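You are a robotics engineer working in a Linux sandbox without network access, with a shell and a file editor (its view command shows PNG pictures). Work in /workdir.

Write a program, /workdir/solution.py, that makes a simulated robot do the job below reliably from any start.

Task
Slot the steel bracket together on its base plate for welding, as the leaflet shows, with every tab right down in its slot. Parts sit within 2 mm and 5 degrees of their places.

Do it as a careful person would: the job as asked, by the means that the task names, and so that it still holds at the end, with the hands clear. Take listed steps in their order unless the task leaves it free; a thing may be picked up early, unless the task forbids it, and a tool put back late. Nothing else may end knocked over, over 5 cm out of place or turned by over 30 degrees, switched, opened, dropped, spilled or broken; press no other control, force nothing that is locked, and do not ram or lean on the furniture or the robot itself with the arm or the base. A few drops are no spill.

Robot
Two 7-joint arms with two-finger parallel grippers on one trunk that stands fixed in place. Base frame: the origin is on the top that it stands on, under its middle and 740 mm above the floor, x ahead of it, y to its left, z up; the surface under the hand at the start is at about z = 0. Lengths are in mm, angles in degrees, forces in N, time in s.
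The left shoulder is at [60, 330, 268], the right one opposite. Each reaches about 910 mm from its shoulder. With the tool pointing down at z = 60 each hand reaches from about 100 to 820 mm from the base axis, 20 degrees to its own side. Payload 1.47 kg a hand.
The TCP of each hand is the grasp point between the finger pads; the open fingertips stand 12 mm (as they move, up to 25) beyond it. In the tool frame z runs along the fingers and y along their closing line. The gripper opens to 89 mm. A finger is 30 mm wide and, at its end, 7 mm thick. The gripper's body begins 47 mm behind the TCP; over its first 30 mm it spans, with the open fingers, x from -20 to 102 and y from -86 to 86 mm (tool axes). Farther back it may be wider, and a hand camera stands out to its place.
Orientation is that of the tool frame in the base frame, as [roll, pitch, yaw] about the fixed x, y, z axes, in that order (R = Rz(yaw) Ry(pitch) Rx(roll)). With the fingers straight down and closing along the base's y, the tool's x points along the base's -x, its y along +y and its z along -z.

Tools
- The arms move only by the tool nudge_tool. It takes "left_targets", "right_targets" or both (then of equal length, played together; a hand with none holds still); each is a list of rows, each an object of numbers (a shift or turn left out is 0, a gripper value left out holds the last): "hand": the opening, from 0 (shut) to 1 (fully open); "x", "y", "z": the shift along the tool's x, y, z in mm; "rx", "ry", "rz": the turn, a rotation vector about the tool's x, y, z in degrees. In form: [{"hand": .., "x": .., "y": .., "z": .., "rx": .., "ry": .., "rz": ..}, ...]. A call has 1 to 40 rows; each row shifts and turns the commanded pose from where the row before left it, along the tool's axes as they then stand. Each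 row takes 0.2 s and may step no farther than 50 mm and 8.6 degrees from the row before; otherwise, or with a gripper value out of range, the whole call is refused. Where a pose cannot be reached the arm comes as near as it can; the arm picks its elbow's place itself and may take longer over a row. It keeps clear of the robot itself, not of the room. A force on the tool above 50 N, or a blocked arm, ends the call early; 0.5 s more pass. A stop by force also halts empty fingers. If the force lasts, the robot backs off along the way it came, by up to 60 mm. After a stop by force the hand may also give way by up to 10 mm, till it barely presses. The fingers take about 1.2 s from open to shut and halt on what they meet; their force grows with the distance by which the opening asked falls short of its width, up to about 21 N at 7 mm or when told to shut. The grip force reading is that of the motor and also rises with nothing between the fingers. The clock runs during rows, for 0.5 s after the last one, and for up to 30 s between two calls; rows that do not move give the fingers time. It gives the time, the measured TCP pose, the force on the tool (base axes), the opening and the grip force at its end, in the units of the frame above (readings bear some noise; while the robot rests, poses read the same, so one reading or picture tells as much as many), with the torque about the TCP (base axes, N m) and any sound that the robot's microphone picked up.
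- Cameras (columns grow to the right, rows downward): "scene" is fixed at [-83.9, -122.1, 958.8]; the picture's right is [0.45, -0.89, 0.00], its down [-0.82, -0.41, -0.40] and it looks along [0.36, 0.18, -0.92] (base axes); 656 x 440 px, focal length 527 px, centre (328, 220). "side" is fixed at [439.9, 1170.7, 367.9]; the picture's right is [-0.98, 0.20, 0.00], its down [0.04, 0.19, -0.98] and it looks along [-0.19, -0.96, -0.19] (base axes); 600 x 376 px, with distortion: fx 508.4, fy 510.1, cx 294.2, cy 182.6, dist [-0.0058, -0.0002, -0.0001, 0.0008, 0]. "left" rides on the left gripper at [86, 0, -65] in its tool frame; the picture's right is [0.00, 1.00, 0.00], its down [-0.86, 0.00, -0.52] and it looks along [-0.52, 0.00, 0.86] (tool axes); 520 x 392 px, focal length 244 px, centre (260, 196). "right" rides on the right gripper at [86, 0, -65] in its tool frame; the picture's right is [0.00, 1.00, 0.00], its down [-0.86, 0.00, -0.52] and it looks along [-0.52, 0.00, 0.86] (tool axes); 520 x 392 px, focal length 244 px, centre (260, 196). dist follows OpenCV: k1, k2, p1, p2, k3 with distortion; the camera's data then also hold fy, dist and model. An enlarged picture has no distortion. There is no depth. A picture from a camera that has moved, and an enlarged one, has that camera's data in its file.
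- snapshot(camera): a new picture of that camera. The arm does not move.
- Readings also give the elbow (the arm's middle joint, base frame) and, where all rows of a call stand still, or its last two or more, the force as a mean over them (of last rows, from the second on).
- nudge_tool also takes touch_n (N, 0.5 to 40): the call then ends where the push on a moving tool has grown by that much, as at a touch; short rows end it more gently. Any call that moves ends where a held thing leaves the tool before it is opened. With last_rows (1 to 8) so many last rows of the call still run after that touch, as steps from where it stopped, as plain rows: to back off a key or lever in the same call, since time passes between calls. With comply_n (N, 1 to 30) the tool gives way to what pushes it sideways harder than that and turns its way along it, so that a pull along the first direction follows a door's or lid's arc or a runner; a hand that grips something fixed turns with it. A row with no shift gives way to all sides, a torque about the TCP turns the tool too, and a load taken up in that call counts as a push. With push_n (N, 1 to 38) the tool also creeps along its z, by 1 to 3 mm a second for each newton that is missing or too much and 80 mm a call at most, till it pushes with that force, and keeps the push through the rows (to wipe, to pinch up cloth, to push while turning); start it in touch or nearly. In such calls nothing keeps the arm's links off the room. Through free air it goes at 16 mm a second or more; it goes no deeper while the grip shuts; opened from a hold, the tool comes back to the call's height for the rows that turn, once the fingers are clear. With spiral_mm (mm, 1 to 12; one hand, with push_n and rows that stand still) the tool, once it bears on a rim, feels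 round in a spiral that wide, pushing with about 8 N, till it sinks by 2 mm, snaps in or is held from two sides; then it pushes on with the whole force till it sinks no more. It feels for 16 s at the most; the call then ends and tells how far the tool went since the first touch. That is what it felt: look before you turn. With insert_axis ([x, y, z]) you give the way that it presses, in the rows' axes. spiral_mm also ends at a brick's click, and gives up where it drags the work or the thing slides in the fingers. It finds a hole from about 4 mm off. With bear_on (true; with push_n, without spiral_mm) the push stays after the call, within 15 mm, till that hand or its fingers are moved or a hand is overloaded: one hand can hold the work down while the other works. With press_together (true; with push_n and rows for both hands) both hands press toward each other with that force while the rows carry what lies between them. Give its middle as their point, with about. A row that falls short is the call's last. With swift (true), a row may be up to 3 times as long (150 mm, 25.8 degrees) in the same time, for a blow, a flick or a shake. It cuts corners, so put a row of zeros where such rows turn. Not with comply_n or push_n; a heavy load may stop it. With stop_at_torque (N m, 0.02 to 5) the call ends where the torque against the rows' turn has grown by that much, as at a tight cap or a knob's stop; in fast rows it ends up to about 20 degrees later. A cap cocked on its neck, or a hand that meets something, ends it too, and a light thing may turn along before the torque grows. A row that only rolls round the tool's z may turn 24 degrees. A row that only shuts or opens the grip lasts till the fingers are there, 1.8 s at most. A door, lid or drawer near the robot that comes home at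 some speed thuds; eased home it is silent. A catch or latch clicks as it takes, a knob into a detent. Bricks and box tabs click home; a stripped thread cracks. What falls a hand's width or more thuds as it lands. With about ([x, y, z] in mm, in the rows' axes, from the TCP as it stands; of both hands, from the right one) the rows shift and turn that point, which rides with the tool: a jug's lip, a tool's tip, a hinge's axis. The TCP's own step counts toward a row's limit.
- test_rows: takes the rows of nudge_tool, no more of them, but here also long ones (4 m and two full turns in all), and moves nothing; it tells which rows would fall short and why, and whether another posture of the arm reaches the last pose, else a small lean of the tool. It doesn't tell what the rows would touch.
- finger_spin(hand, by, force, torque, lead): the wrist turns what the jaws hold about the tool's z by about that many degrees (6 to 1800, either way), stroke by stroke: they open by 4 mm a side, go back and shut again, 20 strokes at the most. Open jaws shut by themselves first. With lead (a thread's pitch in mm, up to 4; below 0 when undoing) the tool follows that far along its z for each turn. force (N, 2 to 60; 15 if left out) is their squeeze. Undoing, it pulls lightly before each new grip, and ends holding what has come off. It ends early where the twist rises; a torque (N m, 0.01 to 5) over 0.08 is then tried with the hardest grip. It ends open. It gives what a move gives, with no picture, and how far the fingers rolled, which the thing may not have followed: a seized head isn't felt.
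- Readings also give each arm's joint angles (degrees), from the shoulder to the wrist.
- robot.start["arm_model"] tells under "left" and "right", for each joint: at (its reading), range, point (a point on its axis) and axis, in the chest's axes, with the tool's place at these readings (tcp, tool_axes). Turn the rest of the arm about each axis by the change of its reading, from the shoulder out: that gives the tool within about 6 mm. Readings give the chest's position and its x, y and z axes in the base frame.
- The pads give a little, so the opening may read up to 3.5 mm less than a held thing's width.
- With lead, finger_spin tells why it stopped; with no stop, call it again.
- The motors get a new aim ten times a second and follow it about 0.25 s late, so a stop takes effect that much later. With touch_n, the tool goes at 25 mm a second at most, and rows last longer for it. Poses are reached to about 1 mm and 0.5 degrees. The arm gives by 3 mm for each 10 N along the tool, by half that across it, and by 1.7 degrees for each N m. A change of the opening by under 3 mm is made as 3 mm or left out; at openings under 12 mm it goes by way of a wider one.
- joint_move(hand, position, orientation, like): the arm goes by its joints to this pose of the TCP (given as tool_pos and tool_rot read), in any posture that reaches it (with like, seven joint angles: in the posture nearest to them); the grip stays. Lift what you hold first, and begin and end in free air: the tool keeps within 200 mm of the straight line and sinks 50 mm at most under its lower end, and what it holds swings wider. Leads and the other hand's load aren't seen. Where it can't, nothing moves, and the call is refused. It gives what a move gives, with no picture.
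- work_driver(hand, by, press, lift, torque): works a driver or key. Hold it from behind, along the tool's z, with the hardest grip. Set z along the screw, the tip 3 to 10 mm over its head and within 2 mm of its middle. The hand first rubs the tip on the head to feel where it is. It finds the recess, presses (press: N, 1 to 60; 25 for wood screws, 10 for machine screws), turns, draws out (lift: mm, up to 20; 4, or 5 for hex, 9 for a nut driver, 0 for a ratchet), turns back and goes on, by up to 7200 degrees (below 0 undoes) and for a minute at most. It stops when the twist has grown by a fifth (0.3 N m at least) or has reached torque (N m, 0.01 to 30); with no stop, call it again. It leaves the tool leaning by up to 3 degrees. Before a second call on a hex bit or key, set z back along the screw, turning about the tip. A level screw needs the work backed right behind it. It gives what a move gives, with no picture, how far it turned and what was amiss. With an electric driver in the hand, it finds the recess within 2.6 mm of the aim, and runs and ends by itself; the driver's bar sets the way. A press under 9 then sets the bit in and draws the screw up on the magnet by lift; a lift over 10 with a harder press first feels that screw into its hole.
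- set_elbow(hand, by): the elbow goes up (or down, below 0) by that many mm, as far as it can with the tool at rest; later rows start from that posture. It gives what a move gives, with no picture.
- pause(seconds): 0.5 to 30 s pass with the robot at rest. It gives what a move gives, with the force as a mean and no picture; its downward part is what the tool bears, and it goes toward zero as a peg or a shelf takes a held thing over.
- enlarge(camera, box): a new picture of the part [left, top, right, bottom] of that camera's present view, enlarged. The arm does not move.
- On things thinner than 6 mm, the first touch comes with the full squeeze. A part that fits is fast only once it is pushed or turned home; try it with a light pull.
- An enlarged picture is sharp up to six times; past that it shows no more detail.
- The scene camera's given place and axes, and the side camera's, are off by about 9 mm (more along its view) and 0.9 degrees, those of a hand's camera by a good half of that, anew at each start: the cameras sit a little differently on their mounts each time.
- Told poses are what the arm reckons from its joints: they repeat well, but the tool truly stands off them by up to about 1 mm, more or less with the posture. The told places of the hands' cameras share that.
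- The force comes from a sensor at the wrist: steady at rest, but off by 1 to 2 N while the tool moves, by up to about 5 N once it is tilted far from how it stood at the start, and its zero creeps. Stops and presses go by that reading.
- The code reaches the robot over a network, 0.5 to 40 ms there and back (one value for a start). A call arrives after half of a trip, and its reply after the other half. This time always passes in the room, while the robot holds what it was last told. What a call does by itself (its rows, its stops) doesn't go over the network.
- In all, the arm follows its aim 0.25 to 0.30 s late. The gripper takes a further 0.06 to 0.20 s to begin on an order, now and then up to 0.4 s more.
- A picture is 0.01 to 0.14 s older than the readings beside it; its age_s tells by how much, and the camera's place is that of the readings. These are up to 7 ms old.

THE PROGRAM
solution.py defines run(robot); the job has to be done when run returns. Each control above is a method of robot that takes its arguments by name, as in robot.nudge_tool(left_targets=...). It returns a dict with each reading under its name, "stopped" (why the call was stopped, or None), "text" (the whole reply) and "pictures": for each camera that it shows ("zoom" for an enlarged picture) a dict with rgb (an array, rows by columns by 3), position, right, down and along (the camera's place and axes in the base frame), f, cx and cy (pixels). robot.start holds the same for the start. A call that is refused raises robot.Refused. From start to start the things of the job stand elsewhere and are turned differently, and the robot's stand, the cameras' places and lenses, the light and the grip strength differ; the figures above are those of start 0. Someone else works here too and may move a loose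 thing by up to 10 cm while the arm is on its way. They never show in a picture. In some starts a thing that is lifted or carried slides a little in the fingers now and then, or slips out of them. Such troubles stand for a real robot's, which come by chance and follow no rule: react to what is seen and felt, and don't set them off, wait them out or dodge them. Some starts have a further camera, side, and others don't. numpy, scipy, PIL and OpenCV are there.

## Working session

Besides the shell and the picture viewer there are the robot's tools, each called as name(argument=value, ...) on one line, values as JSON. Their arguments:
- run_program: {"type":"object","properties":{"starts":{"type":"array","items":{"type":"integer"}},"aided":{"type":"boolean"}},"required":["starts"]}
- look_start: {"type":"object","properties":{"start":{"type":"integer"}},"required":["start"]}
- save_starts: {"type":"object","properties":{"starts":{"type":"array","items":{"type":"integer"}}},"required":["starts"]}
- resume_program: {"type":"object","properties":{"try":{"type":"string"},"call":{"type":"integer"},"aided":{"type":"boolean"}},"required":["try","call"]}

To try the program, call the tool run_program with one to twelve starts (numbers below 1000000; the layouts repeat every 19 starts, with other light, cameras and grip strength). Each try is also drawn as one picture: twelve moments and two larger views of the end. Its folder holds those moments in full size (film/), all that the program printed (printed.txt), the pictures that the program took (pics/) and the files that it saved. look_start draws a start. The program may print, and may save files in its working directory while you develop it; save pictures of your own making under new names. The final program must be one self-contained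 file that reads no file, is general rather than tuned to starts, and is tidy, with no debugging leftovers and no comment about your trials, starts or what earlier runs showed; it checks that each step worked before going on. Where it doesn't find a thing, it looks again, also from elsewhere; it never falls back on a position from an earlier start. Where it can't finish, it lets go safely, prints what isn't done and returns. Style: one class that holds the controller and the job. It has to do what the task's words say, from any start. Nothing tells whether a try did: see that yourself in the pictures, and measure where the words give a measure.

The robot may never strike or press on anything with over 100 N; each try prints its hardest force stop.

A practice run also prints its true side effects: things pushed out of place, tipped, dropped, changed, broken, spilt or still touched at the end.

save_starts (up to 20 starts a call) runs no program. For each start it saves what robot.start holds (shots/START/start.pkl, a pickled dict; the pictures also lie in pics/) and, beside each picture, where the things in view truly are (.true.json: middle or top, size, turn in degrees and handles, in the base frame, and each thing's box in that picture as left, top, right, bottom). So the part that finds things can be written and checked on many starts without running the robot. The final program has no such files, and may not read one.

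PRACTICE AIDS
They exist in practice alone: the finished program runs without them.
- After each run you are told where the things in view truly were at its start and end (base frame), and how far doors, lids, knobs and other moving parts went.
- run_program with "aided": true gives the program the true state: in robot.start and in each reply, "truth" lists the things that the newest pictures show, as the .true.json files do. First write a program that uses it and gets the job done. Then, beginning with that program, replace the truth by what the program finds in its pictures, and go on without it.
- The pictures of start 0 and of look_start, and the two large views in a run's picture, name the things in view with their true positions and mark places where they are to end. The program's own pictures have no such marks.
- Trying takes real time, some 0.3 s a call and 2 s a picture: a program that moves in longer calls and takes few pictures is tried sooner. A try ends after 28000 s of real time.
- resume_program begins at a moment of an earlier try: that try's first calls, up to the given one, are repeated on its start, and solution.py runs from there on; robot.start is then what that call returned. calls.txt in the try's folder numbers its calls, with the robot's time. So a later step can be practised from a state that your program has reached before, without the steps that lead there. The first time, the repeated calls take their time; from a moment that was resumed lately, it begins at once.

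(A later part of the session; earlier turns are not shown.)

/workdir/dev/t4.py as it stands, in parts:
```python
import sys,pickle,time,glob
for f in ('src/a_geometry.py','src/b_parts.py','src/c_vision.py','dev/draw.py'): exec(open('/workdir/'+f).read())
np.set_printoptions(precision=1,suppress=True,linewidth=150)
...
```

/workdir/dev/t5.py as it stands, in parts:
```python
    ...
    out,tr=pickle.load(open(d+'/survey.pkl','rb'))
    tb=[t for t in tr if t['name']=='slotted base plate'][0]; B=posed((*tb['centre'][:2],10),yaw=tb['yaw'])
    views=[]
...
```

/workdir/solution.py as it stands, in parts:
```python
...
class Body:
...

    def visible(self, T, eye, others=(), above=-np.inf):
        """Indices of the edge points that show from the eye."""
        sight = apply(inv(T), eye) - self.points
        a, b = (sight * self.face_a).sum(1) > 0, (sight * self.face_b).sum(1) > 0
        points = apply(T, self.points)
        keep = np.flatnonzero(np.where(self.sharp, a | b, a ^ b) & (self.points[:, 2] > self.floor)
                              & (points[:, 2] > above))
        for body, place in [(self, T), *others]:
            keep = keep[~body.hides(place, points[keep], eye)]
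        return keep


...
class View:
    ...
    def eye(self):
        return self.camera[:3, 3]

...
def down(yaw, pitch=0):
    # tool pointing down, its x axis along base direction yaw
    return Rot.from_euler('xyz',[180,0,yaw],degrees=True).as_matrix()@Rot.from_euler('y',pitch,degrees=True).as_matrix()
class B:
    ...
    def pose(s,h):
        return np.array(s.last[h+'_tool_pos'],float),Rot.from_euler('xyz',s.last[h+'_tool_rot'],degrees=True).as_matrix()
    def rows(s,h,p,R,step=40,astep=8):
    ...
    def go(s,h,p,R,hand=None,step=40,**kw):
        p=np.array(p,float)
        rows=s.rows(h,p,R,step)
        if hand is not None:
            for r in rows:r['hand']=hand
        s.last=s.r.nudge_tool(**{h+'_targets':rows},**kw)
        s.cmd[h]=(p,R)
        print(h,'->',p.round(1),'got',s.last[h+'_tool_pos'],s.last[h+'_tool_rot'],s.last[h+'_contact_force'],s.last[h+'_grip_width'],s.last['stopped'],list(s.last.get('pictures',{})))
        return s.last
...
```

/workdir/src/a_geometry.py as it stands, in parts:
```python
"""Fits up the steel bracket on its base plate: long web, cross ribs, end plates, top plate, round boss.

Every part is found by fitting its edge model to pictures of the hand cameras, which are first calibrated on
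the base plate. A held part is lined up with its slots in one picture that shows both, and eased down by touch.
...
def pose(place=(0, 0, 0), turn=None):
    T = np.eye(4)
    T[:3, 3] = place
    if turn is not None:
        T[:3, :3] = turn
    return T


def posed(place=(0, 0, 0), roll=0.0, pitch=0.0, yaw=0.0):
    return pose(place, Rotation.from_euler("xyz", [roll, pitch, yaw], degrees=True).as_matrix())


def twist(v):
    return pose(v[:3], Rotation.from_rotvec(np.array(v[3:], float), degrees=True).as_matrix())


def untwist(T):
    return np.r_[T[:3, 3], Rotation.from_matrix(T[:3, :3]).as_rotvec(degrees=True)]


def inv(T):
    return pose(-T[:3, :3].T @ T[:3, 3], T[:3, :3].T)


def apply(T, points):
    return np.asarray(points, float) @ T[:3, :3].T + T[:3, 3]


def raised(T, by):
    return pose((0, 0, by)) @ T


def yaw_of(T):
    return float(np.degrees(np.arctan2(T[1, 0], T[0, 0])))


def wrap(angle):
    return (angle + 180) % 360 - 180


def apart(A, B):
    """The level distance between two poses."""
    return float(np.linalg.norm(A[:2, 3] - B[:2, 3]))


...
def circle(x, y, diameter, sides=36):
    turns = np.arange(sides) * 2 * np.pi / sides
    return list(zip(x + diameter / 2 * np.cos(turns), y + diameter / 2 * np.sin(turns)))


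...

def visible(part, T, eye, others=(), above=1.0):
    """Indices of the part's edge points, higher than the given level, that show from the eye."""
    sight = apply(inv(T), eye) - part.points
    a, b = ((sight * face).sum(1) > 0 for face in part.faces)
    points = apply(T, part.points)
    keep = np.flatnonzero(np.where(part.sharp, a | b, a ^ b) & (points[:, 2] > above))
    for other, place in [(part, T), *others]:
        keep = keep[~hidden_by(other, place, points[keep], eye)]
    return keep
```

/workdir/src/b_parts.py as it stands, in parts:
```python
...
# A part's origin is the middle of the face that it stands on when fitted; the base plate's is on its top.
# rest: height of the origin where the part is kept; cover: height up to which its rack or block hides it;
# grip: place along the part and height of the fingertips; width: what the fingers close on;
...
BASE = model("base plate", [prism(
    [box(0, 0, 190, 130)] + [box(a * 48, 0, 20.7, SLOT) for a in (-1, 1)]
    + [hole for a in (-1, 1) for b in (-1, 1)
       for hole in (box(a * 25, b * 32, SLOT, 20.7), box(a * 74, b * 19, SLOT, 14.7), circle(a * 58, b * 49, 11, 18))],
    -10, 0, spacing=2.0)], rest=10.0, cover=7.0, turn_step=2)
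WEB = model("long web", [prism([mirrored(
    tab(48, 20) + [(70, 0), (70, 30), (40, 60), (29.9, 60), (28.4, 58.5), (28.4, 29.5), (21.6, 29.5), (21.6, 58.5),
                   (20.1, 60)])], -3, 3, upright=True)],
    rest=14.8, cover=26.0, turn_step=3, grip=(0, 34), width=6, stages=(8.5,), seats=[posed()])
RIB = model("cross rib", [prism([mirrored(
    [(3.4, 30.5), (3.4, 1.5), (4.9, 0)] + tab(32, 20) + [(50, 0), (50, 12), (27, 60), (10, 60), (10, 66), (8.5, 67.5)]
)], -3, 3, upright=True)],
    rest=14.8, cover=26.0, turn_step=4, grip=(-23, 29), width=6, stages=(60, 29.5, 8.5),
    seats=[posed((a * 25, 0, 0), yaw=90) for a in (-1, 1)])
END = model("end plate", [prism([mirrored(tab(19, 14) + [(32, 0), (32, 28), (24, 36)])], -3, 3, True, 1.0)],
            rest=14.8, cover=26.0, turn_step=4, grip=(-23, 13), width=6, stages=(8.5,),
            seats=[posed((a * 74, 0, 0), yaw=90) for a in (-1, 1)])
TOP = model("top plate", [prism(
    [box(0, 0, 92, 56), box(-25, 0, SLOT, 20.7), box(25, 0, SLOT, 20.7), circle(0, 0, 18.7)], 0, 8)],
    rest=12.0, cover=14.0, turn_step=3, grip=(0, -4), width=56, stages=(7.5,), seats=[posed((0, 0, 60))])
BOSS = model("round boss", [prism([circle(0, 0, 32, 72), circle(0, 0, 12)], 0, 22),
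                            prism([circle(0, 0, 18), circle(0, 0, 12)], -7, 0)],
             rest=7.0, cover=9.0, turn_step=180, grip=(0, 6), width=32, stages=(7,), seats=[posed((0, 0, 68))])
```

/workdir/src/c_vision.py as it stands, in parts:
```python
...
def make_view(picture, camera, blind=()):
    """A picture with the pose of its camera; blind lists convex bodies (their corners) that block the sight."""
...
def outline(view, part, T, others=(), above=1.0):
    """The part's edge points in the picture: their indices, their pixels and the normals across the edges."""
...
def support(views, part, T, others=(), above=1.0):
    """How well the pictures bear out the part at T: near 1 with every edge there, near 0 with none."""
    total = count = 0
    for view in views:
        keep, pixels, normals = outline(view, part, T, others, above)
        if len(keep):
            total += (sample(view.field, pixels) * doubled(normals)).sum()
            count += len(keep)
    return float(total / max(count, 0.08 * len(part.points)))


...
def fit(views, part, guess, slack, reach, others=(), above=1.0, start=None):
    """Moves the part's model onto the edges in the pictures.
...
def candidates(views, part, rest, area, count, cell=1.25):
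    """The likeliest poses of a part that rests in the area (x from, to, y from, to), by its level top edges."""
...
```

```bash
cd /workdir; python3 - <<'E'
import re
a=open('src/a_geometry.py').read()
a=a.replace('''def visible(part, T, eye, others=(), above=1.0):
    """Indices of the part's edge points, higher than the given level, that show from the eye."""''','''def visible(part, T, eye, others, above):
    """Indices of the part's edge points, higher than the given level of the part, that show from the eye."""''')
a=a.replace("(points[:, 2] > above))","(part.points[:, 2] > above))")
open('src/a_geometry.py','w').write(a)
c=open('src/c_vision.py').read()
c=c.replace("above=1.0","above=-np.inf")
open('src/c_vision.py','w').write(c)
b=open('src/b_parts.py').read()
b=b.replace("rest=10.0, cover=7.0","rest=10.0, cover=-3").replace("cover=26.0","cover=11").replace("cover=14.0","cover=2").replace("cover=9.0","cover=2")
b=b.replace("cover: height up to which its rack or block hides it","cover: level of the part up to which it is hidden there")
open('src/b_parts.py','w').write(b)
E
cat > src/d_controller.py <<'E'
# ---------------------------------------------------------------- the robot

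MOUNT = pose((86, 0, -65), np.array([[0, 1, 0], [-0.8559, 0, -0.5171], [-0.5171, 0, 0.8559]]).T)
CLOSE_UP = [100, 20, 420, 261]
BENCH = (30, 520, -440, 460)
TRAVEL = 105
PARTS = (WEB, RIB, END, TOP, BOSS)


def tip_length(opening):
    """How far the fingertips stand beyond the TCP."""
    return np.sqrt(55 ** 2 - (opening / 2 - 9) ** 2) - 30


def finger_hulls(opening):
    """Convex bodies round the fingers and their links, in the tool's frame."""
    tip, half, hulls = tip_length(opening), opening / 2, []
    for side in (-1, 1):
        hulls.append([(x, side * (half + y), tip + z) for x in (-17, 17)
                      for y, z in ((0, 1), (9, 1), (0, -45), (17, -45))])
        hulls.append([(x, side * y, z) for x in (-20, 20)
                      for y, z in ((half, tip - 34), (half + 22, tip - 34), (0, -55), (90, -55))])
    return hulls


def grip_on(part):
    """The tool's pose in the frame of the part that it holds."""
    return posed((part.grip[0], 0, part.grip[1] + tip_length(part.width)), roll=180)


def looking_at(point, distance, yaw=180.0, lean=6.0):
    """The tool pose whose camera has the point in the middle of its picture; lean is from straight above."""
    turn = posed(roll=180, yaw=yaw) @ posed(pitch=31 - lean)
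    return pose(point - apply(turn @ MOUNT, (0, 0, distance))) @ turn


class BracketFitter:
    """Drives both arms and fits the bracket up."""

    def __init__(self, robot):
        self.robot = robot
        self.hands = [SimpleNamespace(name=name, side=side, mount=MOUNT, parked=False)
                      for name, side in (("left", 1), ("right", -1))]
        self.base = None
        self.fitted = []
        self.survey_views = []
        self.emptied = []
        self.surveys = 0
        self.read(robot.start)

    # ------------------------------------------------------------ moving

    def read(self, reply):
        self.note_truth(reply)  #DBG
        for hand in self.hands:
            hand.tool = posed(reply[hand.name + "_tool_pos"], *reply[hand.name + "_tool_rot"])
            hand.opening = reply[hand.name + "_grip_width"]
            hand.force = np.array(reply.get(hand.name + "_mean force", reply[hand.name + "_contact_force"]))
        return reply["stopped"]

    def heading(self, hand, T):
        """The tool's yaw, counted on without a break over the range of this hand's wrist."""
        middle = 180 + hand.side * 125
        return middle + wrap(yaw_of(T) - middle)

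    def rows_along(self, hand, path, step):
        """Rows that lead from where the tool is through the poses of the path."""
        rows, here = [], hand.tool
        for goal in path:
            start, yaws = here, (self.heading(hand, here), self.heading(hand, goal))
            turn = yaws[1] - yaws[0]
            if abs(wrap(turn)) < 15 and apart(start, goal) < 15:
                turn = wrap(turn)
            lean = untwist(inv(posed(yaw=turn) @ start) @ goal)[3:]
            shift = goal[:3, 3] - start[:3, 3]
            count = int(max(np.linalg.norm(shift) / step, (abs(turn) + np.linalg.norm(lean)) / 8)) + 1
            for share in np.arange(1, count + 1) / count:
                turned = posed(yaw=share * turn) @ start @ twist([0, 0, 0, *(share * lean)])
                there = pose(start[:3, 3] + share * shift, turned[:3, :3])
                rows.append(dict(zip(("x", "y", "z", "rx", "ry", "rz"), untwist(inv(here) @ there).tolist())))
                here = there
        return rows

    def play(self, hand, rows, **options):
        """Runs the rows and tells why they were stopped, if they were."""
        for first in range(0, len(rows), 40):
            stopped = self.read(self.robot.nudge_tool(**{hand.name + "_targets": rows[first:first + 40]}, **options))
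            self.log("   play", hand.name, len(rows), options, hand.tool, hand.force, hand.opening, stopped)  #DBG
            if stopped:
                return stopped
        return None

    def move(self, hand, *path, step=35, **options):
        hand.parked = False
        return self.play(hand, self.rows_along(hand, path, step) + [{"x": 0}] * 2, **options)

    def can_reach(self, hand, *path):
        rows = self.rows_along(hand, path, 200)
        while len(rows) > 40:
            steps = [twist(list(row.values())) for row in rows] + [pose()]
            rows = [dict(zip(rows[0], untwist(a @ b).tolist())) for a, b in zip(steps[::2], steps[1::2])]
        text = self.robot.test_rows(**{hand.name + "_targets": rows})["text"]
        if "fall short" in text: self.log("   reach", hand.name, path[-1], text)  #DBG
        return "fall short" not in text

    def route(self, hand, goal, height):
        """Up to the height of travel, across, and down to the goal."""
        start = raised(hand.tool, max(height - hand.tool[2, 3], 0))
        return start, raised(goal, max(height - goal[2, 3], 0)), goal

    def go(self, hand, goal, height=TRAVEL + 45):
        for other in self.hands:
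            if other is not hand:
                self.park(other)
        return self.move(hand, *self.route(hand, goal, height))

    def park(self, hand):
        if not hand.parked:
            self.move(hand, *self.route(hand, posed((300, hand.side * 450, 300), roll=180, yaw=180), 230))
            hand.parked = True

    def set_opening(self, hand, opening):
        self.play(hand, [{"hand": min(opening / 88.0, 1.0)}] + [{"x": 0}] * 3)

    # ------------------------------------------------------------ looking

    def look(self, hand, close=False):
        if close:
            reply = self.robot.enlarge(camera=hand.name, box=CLOSE_UP)
            picture = reply["pictures"]["zoom"]
        else:
            reply = self.robot.snapshot(camera=hand.name)
            picture = reply["pictures"][hand.name]
        self.note_truth(reply)  #DBG
        view = make_view(picture, hand.tool @ hand.mount, [apply(hand.tool, h) for h in finger_hulls(hand.opening)])
        view.tool = hand.tool
        self.keep(view, picture, hand)  #DBG
        return view

    def work(self):
        """The base plate and what is fitted on it, each with its pose."""
        return [(BASE, self.base)] + [(part, self.base @ T) for part, T in self.fitted]

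    def fit_base(self, views, guess, slack, reach, others=()):
        """The base plate's pose near the guess, and how well the pictures bear it out."""
        def around(T):
            return [*others, *((part, T @ seat) for part, seat in self.fitted)]

        if self.base is not None and abs(wrap(yaw_of(guess) - yaw_of(self.base))) > 90:
            guess = guess @ posed(yaw=180)
        T = fit(views, BASE, guess, slack, reach, around(guess), BASE.cover)
        return support(views, BASE, T, around(T), BASE.cover), T

    def search_base(self, view, others=()):
        found = [self.fit_base([view], T, (4, 4, 4, 1, 1, 2), 4, others)
                 for T in candidates([view], BASE, BASE.rest, BENCH, 3, cell=1.5)]
        score, T = max(found, key=lambda pair: pair[0], default=(0, None))
        self.log("search_base", view.n, score, T)  #DBG
        return T if score > 0.45 else None

    def find_base(self, hand):
        """Looks over the bench till the base plate shows."""
        for x, y in ((280, 40), (280, 140), (280, -100), (180, 40), (380, 40), (280, 240), (280, -220)):
            self.go(hand, looking_at(np.array([x, y, 10]), 330))
            T = self.search_base(self.look(hand))
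            if T is not None:
                self.base = posed((*T[:2, 3], BASE.rest), yaw=yaw_of(T))
                return
        raise RuntimeError("the base plate is not to be seen")

    def calibrate(self, hand):
        """Finds how the camera sits on the hand from several views of the base plate."""
        for _ in range(4):
            sights = []
            for turn, lean in ((0, 6), (55, 28), (110, 6)):
                self.go(hand, looking_at(self.base[:3, 3], 235, 180 + hand.side * turn, lean))
                view = self.look(hand, close=True)
                T = self.search_base(view)
                if T is not None:
                    T = self.fit_base([view], T, (5, 5, 5, 2, 2, 2), 1.5)[1]
                    self.show(view, [(BASE, T, (), BASE.cover)])  #DBG
                    sights.append((view.tool, inv(view.camera) @ T))

            def unpack(v):
                return MOUNT @ twist(v[:6]), posed((*v[6:8], BASE.rest), yaw=v[8])

            def misses(v):
                mount, base = unpack(v)
                errors = [untwist(inv(base) @ tool @ mount @ seen) / np.repeat([0.5, 0.15], 3) for tool, seen in sights]
                return np.concatenate([*errors, v[:6] / np.repeat([6, 0.7], 3)])

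            if len(sights) == 3:
                result = least_squares(misses, [0] * 6 + [*self.base[:2, 3], yaw_of(self.base)])
                self.log("calibrate", hand.name, result.x, "res", result.fun[:18])  #DBG
                if np.abs(result.fun).max() < 5:
                    hand.mount, self.base = unpack(result.x)
                    self.log("   truth", self.true(BASE, self.base))  #DBG
                    return
            self.find_base(hand)
        raise RuntimeError(f"the {hand.name} camera could not be calibrated")

    def survey(self):
        """Takes fresh pictures of the bench, each time from other places."""
        x, y = ((250, 0), (330, 50), (170, -50))[self.surveys % 3]
        self.surveys += 1
        self.survey_views, self.emptied = [], []
        for hand in sorted(self.hands, key=lambda hand: hand.parked):
            for out in (130, 300):
                self.go(hand, looking_at(np.array([x + 30, hand.side * (out + y), 0]), 330))
                self.survey_views.append(self.look(hand))

    def on_base(self, T):
        return bool(np.all(np.abs(apply(inv(self.base), T[:3, 3])[:2]) < (95, 65)))

    def find(self, part):
        """The pose of a loose part of this kind in the last survey, or None."""
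        views, found = self.survey_views, []
        for T in candidates(views, part, part.rest, BENCH, 10):
            if not self.on_base(T) and all(apart(T, place) > 12 for place in self.emptied):
                T = fit(views, part, T, (3, 3, 0.7, 0.7, 0.3, 3), 2.5, above=part.cover)
                found.append((support(views, part, T, above=part.cover, least=0.3), T))
        self.log("find", part.name, *[f"{s:.2f}({self.true(part, T)[0]})" for s, T in found])  #DBG
        score, T = max(found, key=lambda pair: pair[0], default=(0, None))
        return T if score > 0.35 else None

    # ------------------------------------------------------------ picking up

    def refit(self, hand, part, T):
        """Looks at a loose part closely; its pose, or None if it is not there."""
        view = self.look(hand, close=True)
        T = fit([view], part, T, (3, 3, 0.5, 0.5, 0.3, 2), 3, above=part.cover)
        score = support([view], part, T, above=part.cover)
        self.log("refit", view.n, part.name, score, T, self.true(part, T))  #DBG
        self.show(view, [(part, T, (), part.cover)])  #DBG
        return posed((*T[:2, 3], part.rest), yaw=yaw_of(T)) if score > 0.35 else None

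    def awkwardness(self, hand, tool):
        """How badly a tool pose suits the arm and the room round the work."""
        camera_x = apply(tool, (100, 0, 0))[0]
        return (abs(self.heading(hand, tool) - 180 - hand.side * 30) / 90
                + max(130 - camera_x, camera_x - 420, 0) / 30)

    def easiest(self, hand, places, grip, height):
        """Of equivalent poses of a part, the easiest that the hand reaches with this grip on it."""
        for T in sorted(places, key=lambda T: self.awkwardness(hand, T @ grip)):
            if self.can_reach(hand, *self.route(hand, T @ grip, height)):
                return T
        return None

    def pick(self, hand, part, T):
        """Takes the part at T; tells whether it is in the hand."""
        grip = grip_on(part)
        self.emptied.append(T)
        if part is BOSS:
            T = posed(T[:3, 3], yaw=180)
        T = self.easiest(hand, [T, T @ posed(yaw=180)], grip, TRAVEL + 45)
        if T is None:
            return False
        hover = TRAVEL - part.rest - part.grip[1]
        self.go(hand, raised(T @ grip, hover))
        self.set_opening(hand, part.width + (18 if part.width < 10 else 12))
        T = self.refit(hand, part, T)
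        if T is None:
            return False
        self.move(hand, raised(T @ grip, hover))
        if self.move(hand, T @ grip, step=5, touch_n=6) or self.refit(hand, part, T) is None:
            self.move(hand, raised(hand.tool, hover))
            return False
        self.set_opening(hand, 0)
        if abs(hand.opening - part.width + 0.5) > 3.5:
            self.set_opening(hand, part.width + 12)
            self.move(hand, raised(hand.tool, hover))
            return False
        hand.hold = inv(hand.tool) @ T
        self.move(hand, raised(hand.tool, 25), raised(hand.tool, TRAVEL - part.rest), step=8)
        return hand.opening > part.width - 4

    # ------------------------------------------------------------ fitting

    def sight(self, hand, part):
        """Measures the base plate and the held part in one picture; tells whether both showed."""
        view = self.look(hand, close=True)
        held = hand.tool @ hand.hold
        base_score, base = self.fit_base([view], self.base, (3, 3, 1.5, 0.2, 0.2, 1.5), 3, [(part, held)])
        if base_score < 0.35:
            return False
        self.base = base
        slack = (3, 1.5, 2, 0.2, 1.5, 0.2) if part.width < 10 else (3, 1.5, 2, 0.2, 1.5, 0.3)
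        nominal = hand.tool @ inv(grip_on(part))
        held = fit([view], part, nominal, slack, 3, self.work(), start=held)
        score = support([view], part, held, self.work())
        hand.hold = inv(hand.tool) @ held
        self.log("sight", view.n, part.name, base_score, base, "held", score, untwist(inv(nominal) @ held), "on base", inv(base) @ held, self.true(part, held), self.true(BASE, base))  #DBG
        self.show(view, [(part, held, self.work()), (BASE, base, [(part, held)] + self.work()[1:], BASE.cover)])  #DBG
        return score > 0.25

    def over(self, hand, seat, height):
        """The tool pose that puts the held part this high over its seat."""
        return self.base @ raised(seat, height) @ inv(hand.hold)

    def height_over(self, hand, seat):
        return (inv(self.base @ seat) @ hand.tool @ hand.hold)[2, 3]

    def line_up(self, hand, seat, height):
        for _ in range(5):
            miss = untwist(inv(self.over(hand, seat, height)) @ hand.tool)
            self.log("   miss", miss)  #DBG
            if np.linalg.norm(miss[:2]) < 0.25 and abs(miss[2]) < 1 and np.abs(miss[3:]).max() < 0.2:
                return
            if self.move(hand, self.over(hand, seat, height), step=4, touch_n=5):
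                return

    def ease_down(self, hand, seat, height):
        """Lowers the held part to this height over its seat, feeling for the slots; tells whether it got there."""
        for attempt in range(3):
            gap = self.height_over(hand, seat) - height
            stopped = self.move(hand, raised(hand.tool, -gap - 1), step=1.5, touch_n=5)
            self.log("   ease", attempt, self.height_over(hand, seat))  #DBG
            if not stopped or self.height_over(hand, seat) < height + 1:
                return True
            reply = self.robot.nudge_tool(**{hand.name + "_targets": [{"x": 0}] * 3}, push_n=10, spiral_mm=2)
            self.read(reply)
            self.log("   spiral", hand.tool, hand.force, reply["text"][-600:], self.height_over(hand, seat))  #DBG
            if self.height_over(hand, seat) < height + 1:
                return True
        return False

    def place(self, hand, part, seat):
        """Carries the held part to its seat and sets it in; tells whether it went down."""
        height = TRAVEL + grip_on(part)[2, 3]
        places = [self.base @ seat @ posed(yaw=yaw) for yaw in range(0, 360, 30 if part is BOSS else 180)]
        T = self.easiest(hand, places, inv(hand.hold), height)
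        if T is None:
            raise RuntimeError(f"the seat of the {part.name} is out of reach")
        seat = inv(self.base) @ T
        self.go(hand, self.over(hand, seat, TRAVEL - T[2, 3]), height)
        if not self.sight(hand, part):
            return False
        for stage, below in zip(part.stages, [*(s + 4 for s in part.stages[1:]), 0]):
            self.move(hand, self.over(hand, seat, stage + 4), step=4, touch_n=5)
            if not self.sight(hand, part):
                return False
            self.line_up(hand, seat, stage + 2.5)
            if not self.ease_down(hand, seat, below):
                return False
        self.play(hand, [{"x": 0}] * 5, push_n=10)
        self.sight(hand, part)
        return True

    def let_go(self, hand, part):
        self.set_opening(hand, part.width + 10)
        self.move(hand, raised(hand.tool, TRAVEL + 45 - hand.tool[2, 3]), step=10, touch_n=6)

    def measure(self, hand, part, seat):
        """Where a part stands on the base plate, by a slanting look at it."""
        self.go(hand, looking_at(apply(self.base @ seat, (0, 0, 15)), 235, 180, 30))
        view = self.look(hand, close=True)
        _, self.base = self.fit_base([view], self.base, (3, 3, 1.5, 0.2, 0.2, 1.5), 3, [(part, self.base @ seat)])
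        T = fit([view], part, self.base @ seat, (2, 2, 3, 1, 2, 1), 3, self.work(), 1)
        score = support([view], part, T, self.work(), 1)
        self.log("measure", view.n, part.name, score, untwist(inv(self.base @ seat) @ T), self.true(part, T))  #DBG
        self.show(view, [(part, T, self.work(), 1), (BASE, self.base, [(part, T)] + self.work()[1:], BASE.cover)])  #DBG
        return inv(self.base) @ T

    def fit_up(self, part):
        for _ in range(6):
            T = self.find(part)
            if T is None:
                self.survey()
                continue
            hand = self.hands[int(T[1, 3] < 0)]
            if not self.pick(hand, part, T):
                self.survey()
                continue
            free = [seat for seat in part.seats if all(p is not part or apart(seat, T) > 10 for p, T in self.fitted)]
            seat = max(free, key=lambda seat: hand.side * (self.base @ seat)[1, 3])
            if not self.place(hand, part, seat):
                raise RuntimeError(f"the {part.name} does not go in")
            self.let_go(hand, part)
            self.measure(hand, part, seat)
            self.fitted.append((part, seat))
            return
        raise RuntimeError(f"the {part.name} could not be picked up")

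    def run(self):
        try:
            self.find_base(self.hands[0])
            for hand in self.hands:
                self.calibrate(hand)
            self.survey()
            for part in PARTS:
                for _ in part.seats:
                    self.fit_up(part)
        except RuntimeError as trouble:
            print("Not finished:", trouble)
        for hand in self.hands:
            self.park(hand)


def run(robot):
    BracketFitter(robot).run()
E
cat > dev/debug.py <<'E'


import pickle, os  #DBG
np.set_printoptions(precision=2, suppress=True, linewidth=250)
_NAMES = {'slotted base plate': BASE, 'long web': WEB, 'cross rib': RIB, 'end plate': END, 'top plate': TOP, 'round boss': BOSS}
_MID = {'base plate': -5, 'long web': 25.75, 'cross rib': 29.5, 'end plate': 13.75, 'top plate': 4, 'round boss': 7.5}
_S = SimpleNamespace(n=0, truth=[], time=0)
def _fmt(x):
    if isinstance(x, np.ndarray) and x.shape == (4, 4):
        return str(np.r_[x[:3, 3], Rotation.from_matrix(x[:3, :3]).as_euler('xyz', degrees=True)])
    if isinstance(x, float): return f'{x:.2f}'
    return str(x)
def _log(self, *a):
    with open('log.txt', 'a') as f: f.write(f'{_S.time:.0f} ' + ' '.join(_fmt(x) for x in a).replace('\n', ' ') + '\n')
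def _note(self, reply):
    _S.time = reply.get('time', _S.time)
    if reply.get('truth'): _S.truth = reply['truth']
    for k in reply:
        if 'sound' in k or 'hear' in k: _log(self, 'SOUND', k, reply[k])
def _true(self, part, T):
    c = apply(T, (0, 0, _MID[part.name]))
    ts = [t for t in _S.truth if _NAMES.get(t['name']) is part]
    if not ts: return ('-',)
    t = min(ts, key=lambda t: np.linalg.norm(c - t['centre']))
    return int(np.linalg.norm(c - t['centre'])), c - t['centre'], round(wrap(2 * (yaw_of(T) - t['yaw'])) / 2, 1), t['tilt']
def _keep(self, view, picture, hand):
    _S.n += 1; view.n = _S.n
    os.makedirs('v', exist_ok=True)
    pickle.dump(dict(picture=picture, tool=hand.tool, mount=hand.mount, opening=hand.opening, hand=hand.name, base=self.base, truth=_S.truth,
                     hold=getattr(hand, 'hold', None), fitted=[(p.name, T) for p, T in self.fitted]), open(f'v/{_S.n:03d}.pkl', 'wb'))
def _show(self, view, items, s=2):
    im = cv2.resize(np.clip(view.rgb * (0.7 + 0.3 * view.clear[..., None]) + np.array([40, 0, 0]) * (1 - view.clear[..., None]), 0, 255).astype(np.uint8), None, fx=s, fy=s, interpolation=cv2.INTER_CUBIC)
    cols = [(255, 0, 0), (0, 255, 0), (255, 255, 0), (255, 0, 255), (0, 255, 255), (255, 128, 0)]
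    for k, it in enumerate(items):
        for u, v in outline(view, *it)[1]:
            cv2.circle(im, (int(((u + .5) * s - .5) * 16), int(((v + .5) * s - .5) * 16)), 14, cols[k % 6], -1, cv2.LINE_AA, 4)
    cv2.imwrite(f'v/{view.n:03d}.jpg', im[:, :, ::-1])
BracketFitter.log, BracketFitter.note_truth, BracketFitter.true, BracketFitter.keep, BracketFitter.show = _log, _note, _true, _keep, _show
E
cat > build.sh <<'E'
#!/bin/bash
cd /workdir
python3 - "$1" <<'P'
import sys
parts=[open(f'src/{n}.py').read().strip('\n') for n in ('a_geometry','b_parts','c_vision','d_controller')]
text='\n\n\n'.join(parts)+'\n'
if sys.argv[1]=='final':
    text=''.join(l for l in text.splitlines(True) if '#DBG' not in l)
else:
    text+=open('dev/debug.py').read()
open('solution.py','w').write(text)
compile(text,'solution.py','exec')
print(len(text.splitlines()),'lines')
P
E
chmod +x build.sh
python3 - <<'E'
c=open('/workdir/src/c_vision.py').read()
c=c.replace('''def support(views, part, T, others=(), above=-np.inf):
    """How well the pictures bear out the part at T: near 1 with every edge there, near 0 with none."""''','''def support(views, part, T, others=(), above=-np.inf, least=0.08):
    """How well the pictures bear out the part at T: near 1 with every edge there, near 0 with none.

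    least is the share of the part's edges that has to be in sight for a full score.
    """''').replace("max(count, 0.08 * len","max(count, least * len")
open('/workdir/src/c_vision.py','w').write(c)
E
./build.sh dev
```

```text
789 lines
```

run_program(starts=[0], aided=true)

```text
start 0: the program ran to its end; ended at 507 s after 288 calls; force stops 0; side effects: none; picture: runs/008_start0/film.png
truly, at the start (base frame, mm): slotted base plate middle [199.0, 29.0, 5.0], turned 83.0 degrees; long web middle [260.0, 215.0, 40.0], turned 0.0 degrees; cross rib middle [260.0, 265.0, 44.0], turned 0.0 degrees; end plate middle [260.0, 315.0, 29.0], turned 0.0 degrees; cross rib middle [260.0, -115.0, 44.0], turned 0.0 degrees; end plate middle [260.0, -165.0, 29.0], turned 0.0 degrees; top plate middle [300.0, -247.0, 16.0], turned -6.0 degrees; round boss middle [87.0, -220.0, 15.0], turned 50.0 degrees; leaflet middle [548.0, 167.0, 133.0], turned -88.0 degrees; parts bin middle [600.0, -420.0, 35.0], turned -87.0 degrees; arc screen middle [780.0, 50.0, 194.0], turned 0.0 degrees
truly, at the end (base frame, mm): slotted base plate middle [199.0, 29.0, 5.0], turned 83.0 degrees; long web middle [199.0, 29.0, 35.0], turned 83.0 degrees; cross rib middle [203.0, 54.0, 39.0], turned -7.0 degrees; end plate middle [209.0, 102.0, 24.0], turned -8.0 degrees; cross rib middle [196.0, 4.0, 39.0], turned -7.0 degrees; end plate middle [190.0, -44.0, 24.0], turned -7.0 degrees; top plate middle [200.0, 29.0, 74.0], turned -96.0 degrees; round boss middle [87.0, -220.0, 15.0], turned 50.0 degrees; parts bin middle [600.0, -420.0, 35.0], turned -87.0 degrees; parts bin middle [600.0, 520.0, 35.0], turned -93.0 degrees; leaflet middle [560.0, 166.0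, 133.0], turned -86.0 degrees
Not finished: the round boss could not be picked up
```

```bash
cd /workdir; grep -v "   play" runs/008_start0/log.txt | cut -c1-330
```

```text
6 search_base 1 0.82 [200.68  26.2   13.76   0.    -0.09  83.  ]
9 search_base 2 0.92 [200.62  25.95  14.36  -0.14  -0.06  83.02]
14 search_base 3 0.91 [201.37  27.09  14.81   0.03  -0.09  83.01]
19 search_base 4 0.94 [200.98  31.38  14.22   0.11  -0.05  83.03]
19 calibrate left [  3.06  -1.8    4.13   0.1   -0.05  -0.04 198.93  28.76  83.05] res [ 0.09  0.16  0.08 -0.32  0.04  0.07 -0.06 -0.25  0.24  0.18  0.24 -0.17 -0.03  0.09 -0.21  0.14  0.09  0.1 ]
19    truth (0, array([-0.07, -0.24,  0.  ]), 0.0, 0)
30 search_base 5 0.91 [196.95  27.7   13.87   0.36   0.09  82.74]
35 search_base 6 0.86 [196.3   30.56  12.73   0.34  -0.38  82.73]
40 search_base 7 0.93 [198.99  30.55  13.57  -0.1   -0.37  82.79]
40 calibrate right [  0.67  -0.16   3.92  -0.43   0.02  -0.04 198.91  28.41  82.8 ] res [ 0.11 -0.07  0.28 -0.32  0.14 -0.11 -0.14  0.22  0.07  0.41 -0.51 -0.14  0.03 -0.16 -0.32 -0.15  0.26  0.25]
40    truth (0, array([-0.09, -0.59,  0.  ]), -0.2, 0)
56 find long web 0.55(1) 0.02(151) 0.06(147) -0.03(216) 0.10(147) 0.11(146) 0.10(149) 0.07(218) 0.05(169) 0.13(328)
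64 refit 12 long web 0.89 [ 257.94  214.7    15.65    0.27   -0.61 -179.84] (2, array([-1.78, -0.18,  1.4 ]), 0.2, 0)
69 refit 13 long web 0.95 [ 259.87  215.44   14.39   -0.32    0.2  -179.53] (0, array([-0.21,  0.3 ,  0.14]), 0.5, 0)
78 sight 14 long web 0.92 [198.84  28.82   9.85   0.02   0.04  83.1 ] held 0.89 [-1.2   0.22 -0.86 -0.08 -0.34 -0.15] on base [  1.34  -0.2   93.71  -0.26  -0.6  179.45] (0, array([ 0.39,  0.45, -0.69]), -0.4, 0) (0, array([-0.17, -0.18, -0.15]), 0.1, 0)
83 sight 15 long web 0.94 [198.79  28.81  10.     0.02  -0.06  83.04] held 0.92 [-1.37  0.46 -0.45 -0.07 -0.02 -0.31] on base [   0.85   -0.78   12.19   -0.16    0.52 -179.75] (0, array([-0.28,  0.27, -0.06]), -0.7, 1) (0, array([-0.21, -0.19,  0.  ]), 0.0, 0)
83    miss [-0.3  -0.96 -1.17 -0.16 -0.52 -0.25]
85    miss [-0.11 -0.17  0.13  0.15 -0.02  0.25]
86    miss [-0.21 -0.16  0.23  0.15 -0.02 -0.25]
87    miss [ 0.51  0.86  0.12  0.15 -0.02  0.25]
88    miss [-0.21 -0.16 -0.97 -0.05  0.08 -0.05]
91    ease 0 6.98
108    spiral [ 198.7   27.9   67.4 -179.9   -0.3  -97.8] [-0.2   1.73  4.14] 28.7] left_elbow: [77.1, 327.0, 564.9] right_tool_pos: [300.2, -450.2, 299.2] right_tool_rot: [-179.8, 0.0, -179.9] right_contact_force: [0.1, 0.3, 0.3] right_mean force: [-0.01, 0.35, 0.2] right_ft_torque: [-0.03, 0.0, 0.0] right_grip_width: 88.7 righ
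110 sight 16 long web 0.95 [199.09  28.6    9.73  -0.01  -0.04  82.97] held 0.94 [-1.75  0.6   0.23  0.1   0.21 -0.2 ] on base [  0.61  -0.53  -0.78   0.1   -0.14 179.13] (0, array([ 0.65,  0.19, -0.3 ]), 0.1, 0) (0, array([ 0.09, -0.39, -0.27]), -0.0, 0)
120 measure 17 long web 0.76 [ 0.32 -0.49 -0.62 -0.49 -0.14 -0.11] (0, array([ 0.11,  0.36, -0.17]), 0.8, 0)
120 find cross rib 0.54(1) 0.65(0) 0.17(187) 0.29(221) 0.23(272) 0.01(141) 0.35(221) 0.25(271) 0.10(199) 0.07(226)
133 refit 18 cross rib 0.85 [ 259.24 -115.18   14.76    0.18   -0.41  179.92] (0, array([-0.55, -0.09,  0.26]), -0.1, 0)
138 refit 19 cross rib 0.90 [ 259.9  -115.1    14.8     0.07   -0.13 -179.97] (0, array([-0.04, -0.07,  0.3 ]), 0.0, 0)
146 sight 20 cross rib 0.86 [198.77  28.71   9.93  -0.04   0.05  82.64] held 0.72 [ 0.3   0.1  -1.04  0.16 -0.51  0.08] on base [-23.44  -0.37  94.09   0.01  -0.45  90.25] (0, array([ 0.29,  0.51, -0.46]), -0.1, 0) (0, array([-0.22, -0.29, -0.07]), -0.4, 0)
148 sight 21 cross rib 0.85 [198.72  28.48   9.73  -0.03   0.06  82.74] held 0.78 [ 0.16  0.09 -1.38  0.15 -0.61  0.09] on base [-24.74  -0.94  64.25  -0.11  -0.04  90.25] (1, array([ 0.51, -0.14, -1.49]), -0.0, 1) (0, array([-0.28, -0.53, -0.27]), -0.3, 0)
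148    miss [-0.99  0.25 -1.73 -0.12  0.04 -0.24]
149    miss [-0.06 -0.47 -0.14 -0.11 -0.06  0.36]
150    miss [-0.01  0.63 -0.04  0.19  0.24 -0.14]
152    miss [ 0.07  0.52 -0.14 -0.12 -0.26 -0.14]
153    miss [-0.54 -0.31 -0.24  0.19  0.04  0.36]
159    ease 0 31.93
160 sight 22 cross rib 0.86 [198.62  28.36   9.9   -0.08   0.07  82.65] held 0.82 [ 0.19  0.04 -1.24  0.08 -0.54  0.05] on base [-25.21   0.53  33.95   0.11   0.19  90.2 ] (0, array([-0.29, -0.42, -0.63]), -0.1, 1) (0, array([-0.37, -0.65, -0.1 ]), -0.4, 0)
160    miss [ 0.69 -0.02 -2.03  0.11 -0.19 -0.2 ]
161    miss [-0.88  0.18 -0.01 -0.39  0.11  0.3 ]
162    miss [-0.03 -0.33  0.28  0.31 -0.09 -0.3 ]
164    miss [ 0.4  -0.08  0.08 -0.09  0.11  0.2 ]
165    miss [-0.29  0.11 -0.52 -0.09  0.01 -0.3 ]
170    ease 0 12.22
171 sight 23 cross rib 0.84 [199.02  28.56   9.96  -0.06  -0.02  82.68] held 0.89 [ 0.2   0.03 -0.88  0.05 -0.4   0.04] on base [-24.56   0.41  12.92  -0.03   0.24  89.76] (0, array([ 0.32,  0.24, -0.63]), 0.4, 1) (0, array([ 0.03, -0.44, -0.04]), -0.3, 0)
171    miss [ 0.62  0.32 -2.02 -0.02 -0.24  0.24]
172    miss [-0.04 -0.2  -0.41  0.17  0.06 -0.16]
175    ease 0 -0.48
176 sight 24 cross rib 0.87 [198.74  28.26  10.06  -0.02  -0.01  82.69] held 0.89 [ 0.33  0.04 -0.61  0.09 -0.45  0.06] on base [-25.04   0.25  -0.45   0.4   -0.48  90.26] (0, array([-0.43, -0.37,  0.11]), -0.0, 0) (0, array([-0.25, -0.74,  0.06]), -0.3, 0)
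185 measure 25 cross rib 0.77 [-1.04 -0.32 -2.11 -0.13 -0.3   0.36] (1, array([ 0.93, -0.45, -1.62]), 0.1, 0)
185 find cross rib 0.54(1) 0.17(253) 0.29(274) 0.23(271) 0.01(141) 0.35(221) 0.25(275) 0.10(199) 0.07(226)
196 refit 26 cross rib 0.85 [ 258.59  264.51   15.48   -0.04   -0.31 -179.77] (1, array([-1.24, -0.51,  0.98]), 0.2, 0)
201 refit 27 cross rib 0.96 [ 257.94  264.77   15.45    0.11   -0.33 -179.85] (2, array([-1.89, -0.18,  0.95]), 0.2, 0)
209 sight 28 cross rib 0.89 [198.77  28.67   9.51  -0.01  -0.02  82.96] held 0.89 [-1.25  0.25  0.26  0.21 -0.17  0.14] on base [25.53 -1.03 94.6   0.02  0.02 89.68] (0, array([-0.1 , -0.14, -0.39]), 0.6, 0) (0, array([-0.23, -0.33, -0.49]), -0.0, 0)
212 sight 29 cross rib 0.87 [198.7   28.65   9.64  -0.    -0.06  82.95] held 0.91 [-1.27  0.23  0.28  0.21 -0.13  0.16] on base [25.09 -0.87 64.27  0.07  0.07 89.71] (0, array([-0.4 ,  0.37, -0.57]), -0.3, 0) (0, array([-0.3 , -0.35, -0.36]), -0.1, 0)
212    miss [-0.81  0.05 -1.79  0.07 -0.07  0.29]
213    miss [ 0.37 -0.21 -0.19 -0.03  0.23 -0.41]
214    miss [ 0.1   0.03  0.21 -0.03  0.13  0.09]
219    ease 0 32.74
220 sight 30 cross rib 0.87 [198.58  28.76   9.75   0.01  -0.06  82.97] held 0.91 [-1.29  0.14  0.22  0.15 -0.15  0.12] on base [24.16 -0.05 32.97 -0.09 -0.14 89.85] (0, array([-0.35,  0.61,  0.25]), -0.2, 0) (0, array([-0.42, -0.23, -0.25]), -0.0, 0)
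220    miss [-0.18 -0.98 -0.92 -0.09  0.14  0.15]
222    miss [-0.53  0.27 -0.32  0.21 -0.16 -0.15]
223    miss [ 0.43 -0.16  0.38 -0.19  0.04 -0.15]
224    miss [ 0.14 -0.01 -0.72  0.01 -0.36  0.15]
225    miss [ 0.13 -0.12 -0.02 -0.09  0.34  0.15]
230    ease 0 11.80
231 sight 31 cross rib 0.88 [198.48  28.82   9.45  -0.13  -0.03  82.96] held 0.92 [-1.32  0.21  0.12  0.17  0.42  0.12] on base [24.88 -0.58 12.69 -0.09  0.3  90.36] (1, array([-1.15,  0.4 , -0.35]), 0.3, 0) (0, array([-0.51, -0.18, -0.55]), -0.0, 0)
231    miss [-0.29 -0.06 -1.8  -0.09 -0.29 -0.36]
232    miss [ 0.23 -0.74 -0.2  -0.09 -0.4   0.13]
233    miss [-0.14  0.41  0.2  -0.1   0.3   0.24]
234    miss [-0.12  0.51 -0.1  -0.09  0.21 -0.26]
236    miss [ 0.31 -0.05  0.    0.21 -0.2  -0.16]
239    ease 0 0.26
241 sight 32 cross rib 0.92 [198.53  28.6    9.28  -0.13  -0.11  82.99] held 0.92 [-1.21  0.06  2.    0.07  0.82  0.1 ] on base [25.07  0.13  2.04 -0.31  0.59 89.7 ] (2, array([-0.94,  0.33,  1.86]), -0.3, 1) (0, array([-0.46, -0.39, -0.72]), -0.0, 0)
249 measure 33 cross rib 0.73 [ 0.33 -0.06 -0.22  0.18 -0.28 -0.06] (1, array([-0.45,  1.14, -0.06]), -0.1, 0)
249 find end plate 0.65(0) 0.67(1) 0.68(320) 0.35(287) 0.45(227) 0.31(284) 0.30(195) 0.34(187) 0.63(317) 0.36(202)
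256 refit 34 end plate 0.25 [486.09  61.92  14.61   0.2    0.04 166.86] (320, array([226.09, 226.97,  -0.64]), -13.1, 0)
269 find end plate 0.71(0) 0.64(0) 0.45(4) 0.47(8) 0.33(198) 0.21(205) 0.36(211) 0.38(105) 0.34(113) 0.38(102)
275 refit 39 end plate 0.91 [ 259.41 -165.08   15.11   -0.22    0.08 -179.95] (0, array([-0.61, -0.13, -0.14]), 0.0, 0)
280 refit 40 end plate 0.93 [ 259.63 -165.5    15.05    0.58   -0.09  179.94] (0, array([-0.35, -0.36, -0.21]), -0.1, 0)
288 sight 41 end plate 0.78 [198.85  28.66   9.72  -0.1   -0.04  82.64] held 0.66 [ 1.34  0.16 -0.93  0.24 -1.43  0.09] on base [-73.29   0.02  95.28  -0.02  -1.63  90.65] (1, array([-0.37, -0.12, -1.31]), 0.3, 0) (0, array([-0.14, -0.34, -0.28]), -0.4, 0)
293 sight 42 end plate 0.83 [198.67  28.57  10.2   -0.14  -0.    82.77] held 0.79 [ 1.44  0.05 -0.58  0.1  -1.33  0.04] on base [-75.17  -0.49  13.09  -0.2    0.14  89.67] (0, array([-0.4 , -0.1 ,  0.03]), 0.4, 2) (0, array([-0.31, -0.43,  0.2 ]), -0.2, 0)
293    miss [-0.44 -1.43 -2.13 -0.19 -0.14  0.33]
294    miss [-0.56  0.3   0.27 -0.19 -0.24  0.43]
295    miss [ 0.39 -0.12  0.15 -0.01  0.16 -0.17]
296    miss [ 0.28 -0.11 -0.05  0.49 -0.14 -0.17]
298    miss [ 0.28 -0.21  0.25 -0.    0.06 -0.07]
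301    ease 0 -0.77
303 sight 43 end plate 0.66 [198.74  28.44  10.23  -0.17  -0.01  82.65] held 0.78 [ 1.01 -0.06  0.62 -0.15 -0.81  0.01] on base [-73.44  -0.25  -0.01   0.06  -0.18  90.16] (0, array([-0.4 , -0.41, -0.03]), -0.2, 0) (0, array([-0.24, -0.56,  0.23]), -0.4, 0)
312 measure 44 end plate 0.85 [ 1.33 -0.28  0.87  0.16 -1.82  0.51] (1, array([-1.37, -0.64,  0.55]), 0.1, 0)
312 find end plate 0.64(0) 0.45(4) 0.33(198) 0.21(205) 0.36(211) 0.38(105) 0.34(113) 0.38(102)
321 refit 45 end plate 0.90 [ 259.25  314.66   15.24    0.13    0.07 -179.74] (0, array([-0.77, -0.3 , -0.01]), 0.3, 0)
327 refit 46 end plate 0.91 [ 259.44  315.01   15.19   -0.5    -0.04 -179.75] (0, array([-0.55, -0.11, -0.06]), 0.3, 0)
335 sight 47 end plate 0.84 [198.75  28.43   9.89   0.08   0.05  82.88] held 0.84 [ 0.65  0.03  0.36 -0.16 -0.17 -0.15] on base [74.44  1.57 96.5  -0.11 -0.19 89.57] (1, array([-1.37,  0.53,  1.08]), -0.6, 0) (0, array([-0.25, -0.57, -0.11]), -0.1, 0)
340 sight 48 end plate 0.92 [198.81  28.47   9.97   0.02   0.02  82.9 ] held 0.84 [ 0.19  0.28 -1.56  0.32 -0.85  0.23] on base [74.06 -1.22 10.25  0.7  -0.63 89.92] (0, array([-0.65, -0.03, -0.06]), -0.2, 1) (0, array([-0.2 , -0.53, -0.03]), -0.1, 0)
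340    miss [-1.63  0.51  1.03  0.7   0.63  0.07]
341    miss [ 0.2  -0.02  0.01 -0.01  0.13 -0.33]
342    miss [0.22 0.07 0.41 0.   0.13 0.27]
344    miss [-0.2  -0.78 -0.19 -0.01  0.03 -0.23]
345    miss [-0.44  0.46  0.22 -0.01  0.03 -0.23]
349    ease 0 -0.52
350 sight 49 end plate 0.84 [199.03  28.63   9.59  -0.01   0.01  82.95] held 0.89 [ 0.05  0.12  0.24  0.05 -0.41 -0.05] on base [73.81 -0.01  0.79 -0.26  0.07 89.4 ] (0, array([-0.94, -0.18,  0.12]), 0.3, 0) (0, array([ 0.03, -0.37, -0.41]), -0.0, 0)
359 measure 50 end plate 0.86 [ 1.24 -0.97  0.69 -1.44 -1.64  0.46] (2, array([-1.71,  0.97,  0.74]), 1.4, 0)
359 find top plate 0.76(0) 0.43(491) 0.46(487) 0.43(6) 0.46(112) 0.40(487) 0.37(489) 0.37(536) 0.33(18) 0.33(493)
369 refit 51 top plate 0.83 [ 299.92 -247.09   11.91    0.27   -0.01  174.19] (0, array([-0.08, -0.07, -0.09]), 0.2, 0)
376 refit 52 top plate 0.82 [ 300.13 -246.89   11.63   -0.05    0.05  174.16] (0, array([ 0.13,  0.11, -0.37]), 0.2, 0)
385 sight 53 top plate 0.88 [199.15  28.77  10.05   0.07  -0.    82.73] held 0.62 [-0.47 -0.24 -0.65  0.03  1.68  0.07] on base [ 0.16 -0.08 96.68  0.06  1.39  0.44] (0, array([ 0.38,  0.  , -0.27]), 0.2, 0) (0, array([ 0.14, -0.23,  0.05]), -0.3, 0)
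387 sight 54 top plate 0.87 [198.95  28.54   9.91   0.04  -0.03  82.71] held 0.61 [-0.59 -0.09 -0.72  0.03  1.88  0.05] on base [-0.35  0.43 71.05 -0.11  0.31 -0.16] (0, array([-0.49, -0.78, -0.04]), -0.5, 2) (0, array([-0.05, -0.46, -0.09]), -0.3, 0)
387    miss [-0.22 -0.47 -1.06 -0.12 -0.31  0.16]
388    miss [ 0.37  0.46 -0.04  0.2   0.09 -0.34]
389    miss [-0.04 -0.4  -0.25  0.18  0.09  0.16]
390    miss [-0.97  0.33  0.32 -0.12 -0.41  0.16]
392    miss [ 0.2   0.58 -0.64 -0.2   0.3  -0.34]
394    ease 0 8.45
412    spiral [ 199.4   28.4   87.5 -179.9   -2.4   84.2] [-1.94 -0.12  5.37] ] left_elbow: [48.0, 626.9, 283.9] right_tool_pos: [199.4, 28.4, 87.5] right_tool_rot: [-179.9, -2.4, 84.2] right_contact_force: [-8.2, -0.6, 5.9] right_mean force: [-1.94, -0.12, 5.37] right_ft_torque: [-0.13, 0.01, -0.27] right_grip_width: 56.0 right
413 sight 55 top plate 0.87 [198.86  28.66   9.82   0.05  -0.02  82.75] held 0.66 [-0.22 -0.18 -1.62  0.    0.79 -0.06] on base [ 0.75 -0.84 58.46  0.25 -1.59  0.99] (1, array([-0.15, -0.84, -1.73]), -0.3, 0) (0, array([-0.15, -0.33, -0.18]), -0.2, 0)
423 measure 56 top plate 0.71 [ 0.83 -0.41 -0.03 -0.09  1.22  0.26] (0, array([-0.41,  0.16, -0.18]), -1.0, 0)
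423 find round boss 0.11(596) 0.06(489) 0.10(511) 0.11(217) 0.10(225) 0.08(256) 0.12(568)
437 find round boss 0.46(1) 0.04(494) 0.10(10) 0.04(259) 0.04(474) 0.10(130) 0.09(432)
437    reach right [  86.98 -220.08   36.44  180.      0.     -0.  ] right hand would fall short: row 12, 13, 14, 15, 16, 17, 18, 19, 20, 21, 22, 23, 24, 25 (row 12: the arm would meet the robot's body; short by 9.0 mm and 5.0 degrees; no clear posture reaches the last pose from here)
437    reach right [  86.98 -220.08   36.44  180.      0.    180.  ] right hand would fall short: row 2, 3, 4 (row 2: the arm would meet the robot's body; short by 34.0 mm and 0.0 degrees; no clear posture reaches the last pose from here)
450 find round boss 0.37(1) 0.08(11) 0.06(60) 0.05(166) 0.05(255) 0.09(11) 0.05(488)
450    reach right [  86.48 -219.91   37.04  180.      0.     -0.  ] right hand would fall short: row 17, 18, 19, 20, 21, 22, 23, 24, 25, 26, 27, 28 (row 17: the arm would meet the robot's body; short by 5.0 mm and 3.0 degrees; no clear posture reaches the last pose from here)
450    reach right [  86.48 -219.91   37.04  180.      0.    180.  ] right hand would fall short: row 5, 6 (row 5: the arm would meet the robot's body; short by 59.0 mm and 6.0 degrees; no clear posture reaches the last pose from here)
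464 find round boss 0.09(256) 0.08(264) 0.08(489) 0.07(224) 0.11(217) 0.10(510) 0.07(598) 0.07(725)
478 find round boss 0.45(1) 0.05(494) 0.09(11) 0.05(479) 0.08(119) 0.09(433) 0.05(560)
478    reach right [  86.96 -220.42   36.6   180.      0.     -0.  ] right hand would fall short: row 10, 11, 12, 13, 14, 15, 16, 17, 18, 19, 20, 21, 22, 23, 24, 25, 26, 27, 28 (row 10: the arm would meet the robot's body; short by 6.0 mm and 7.0 degrees; no clear posture reaches the last pose from here)
478    reach right [  86.96 -220.42   36.6   180.      0.    180.  ] right hand would fall short: row 4, 5, 6 (row 4: the arm would meet the robot's body; short by 12.0 mm and 2.0 degrees; no clear posture reaches the last pose from here)
492 find round boss 0.37(0) 0.05(167) 0.07(60) 0.09(133) 0.04(257) 0.08(11) 0.07(487)
492    reach right [  86.78 -219.91   37.61  180.      0.     -0.  ] right hand would fall short: row 12, 13, 14, 15, 16, 17, 18, 19, 20, 21, 22, 23, 24, 25 (row 12: the arm would meet the robot's body; short by 11.0 mm and 6.0 degrees; no clear posture reaches the last pose from here)
492    reach right [  86.78 -219.91   37.61  180.      0.    180.  ] right hand would fall short: row 2, 3, 4 (row 2: the arm would meet the robot's body; short by 34.0 mm and 0.0 degrees; no clear posture reaches the last pose from here)
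```

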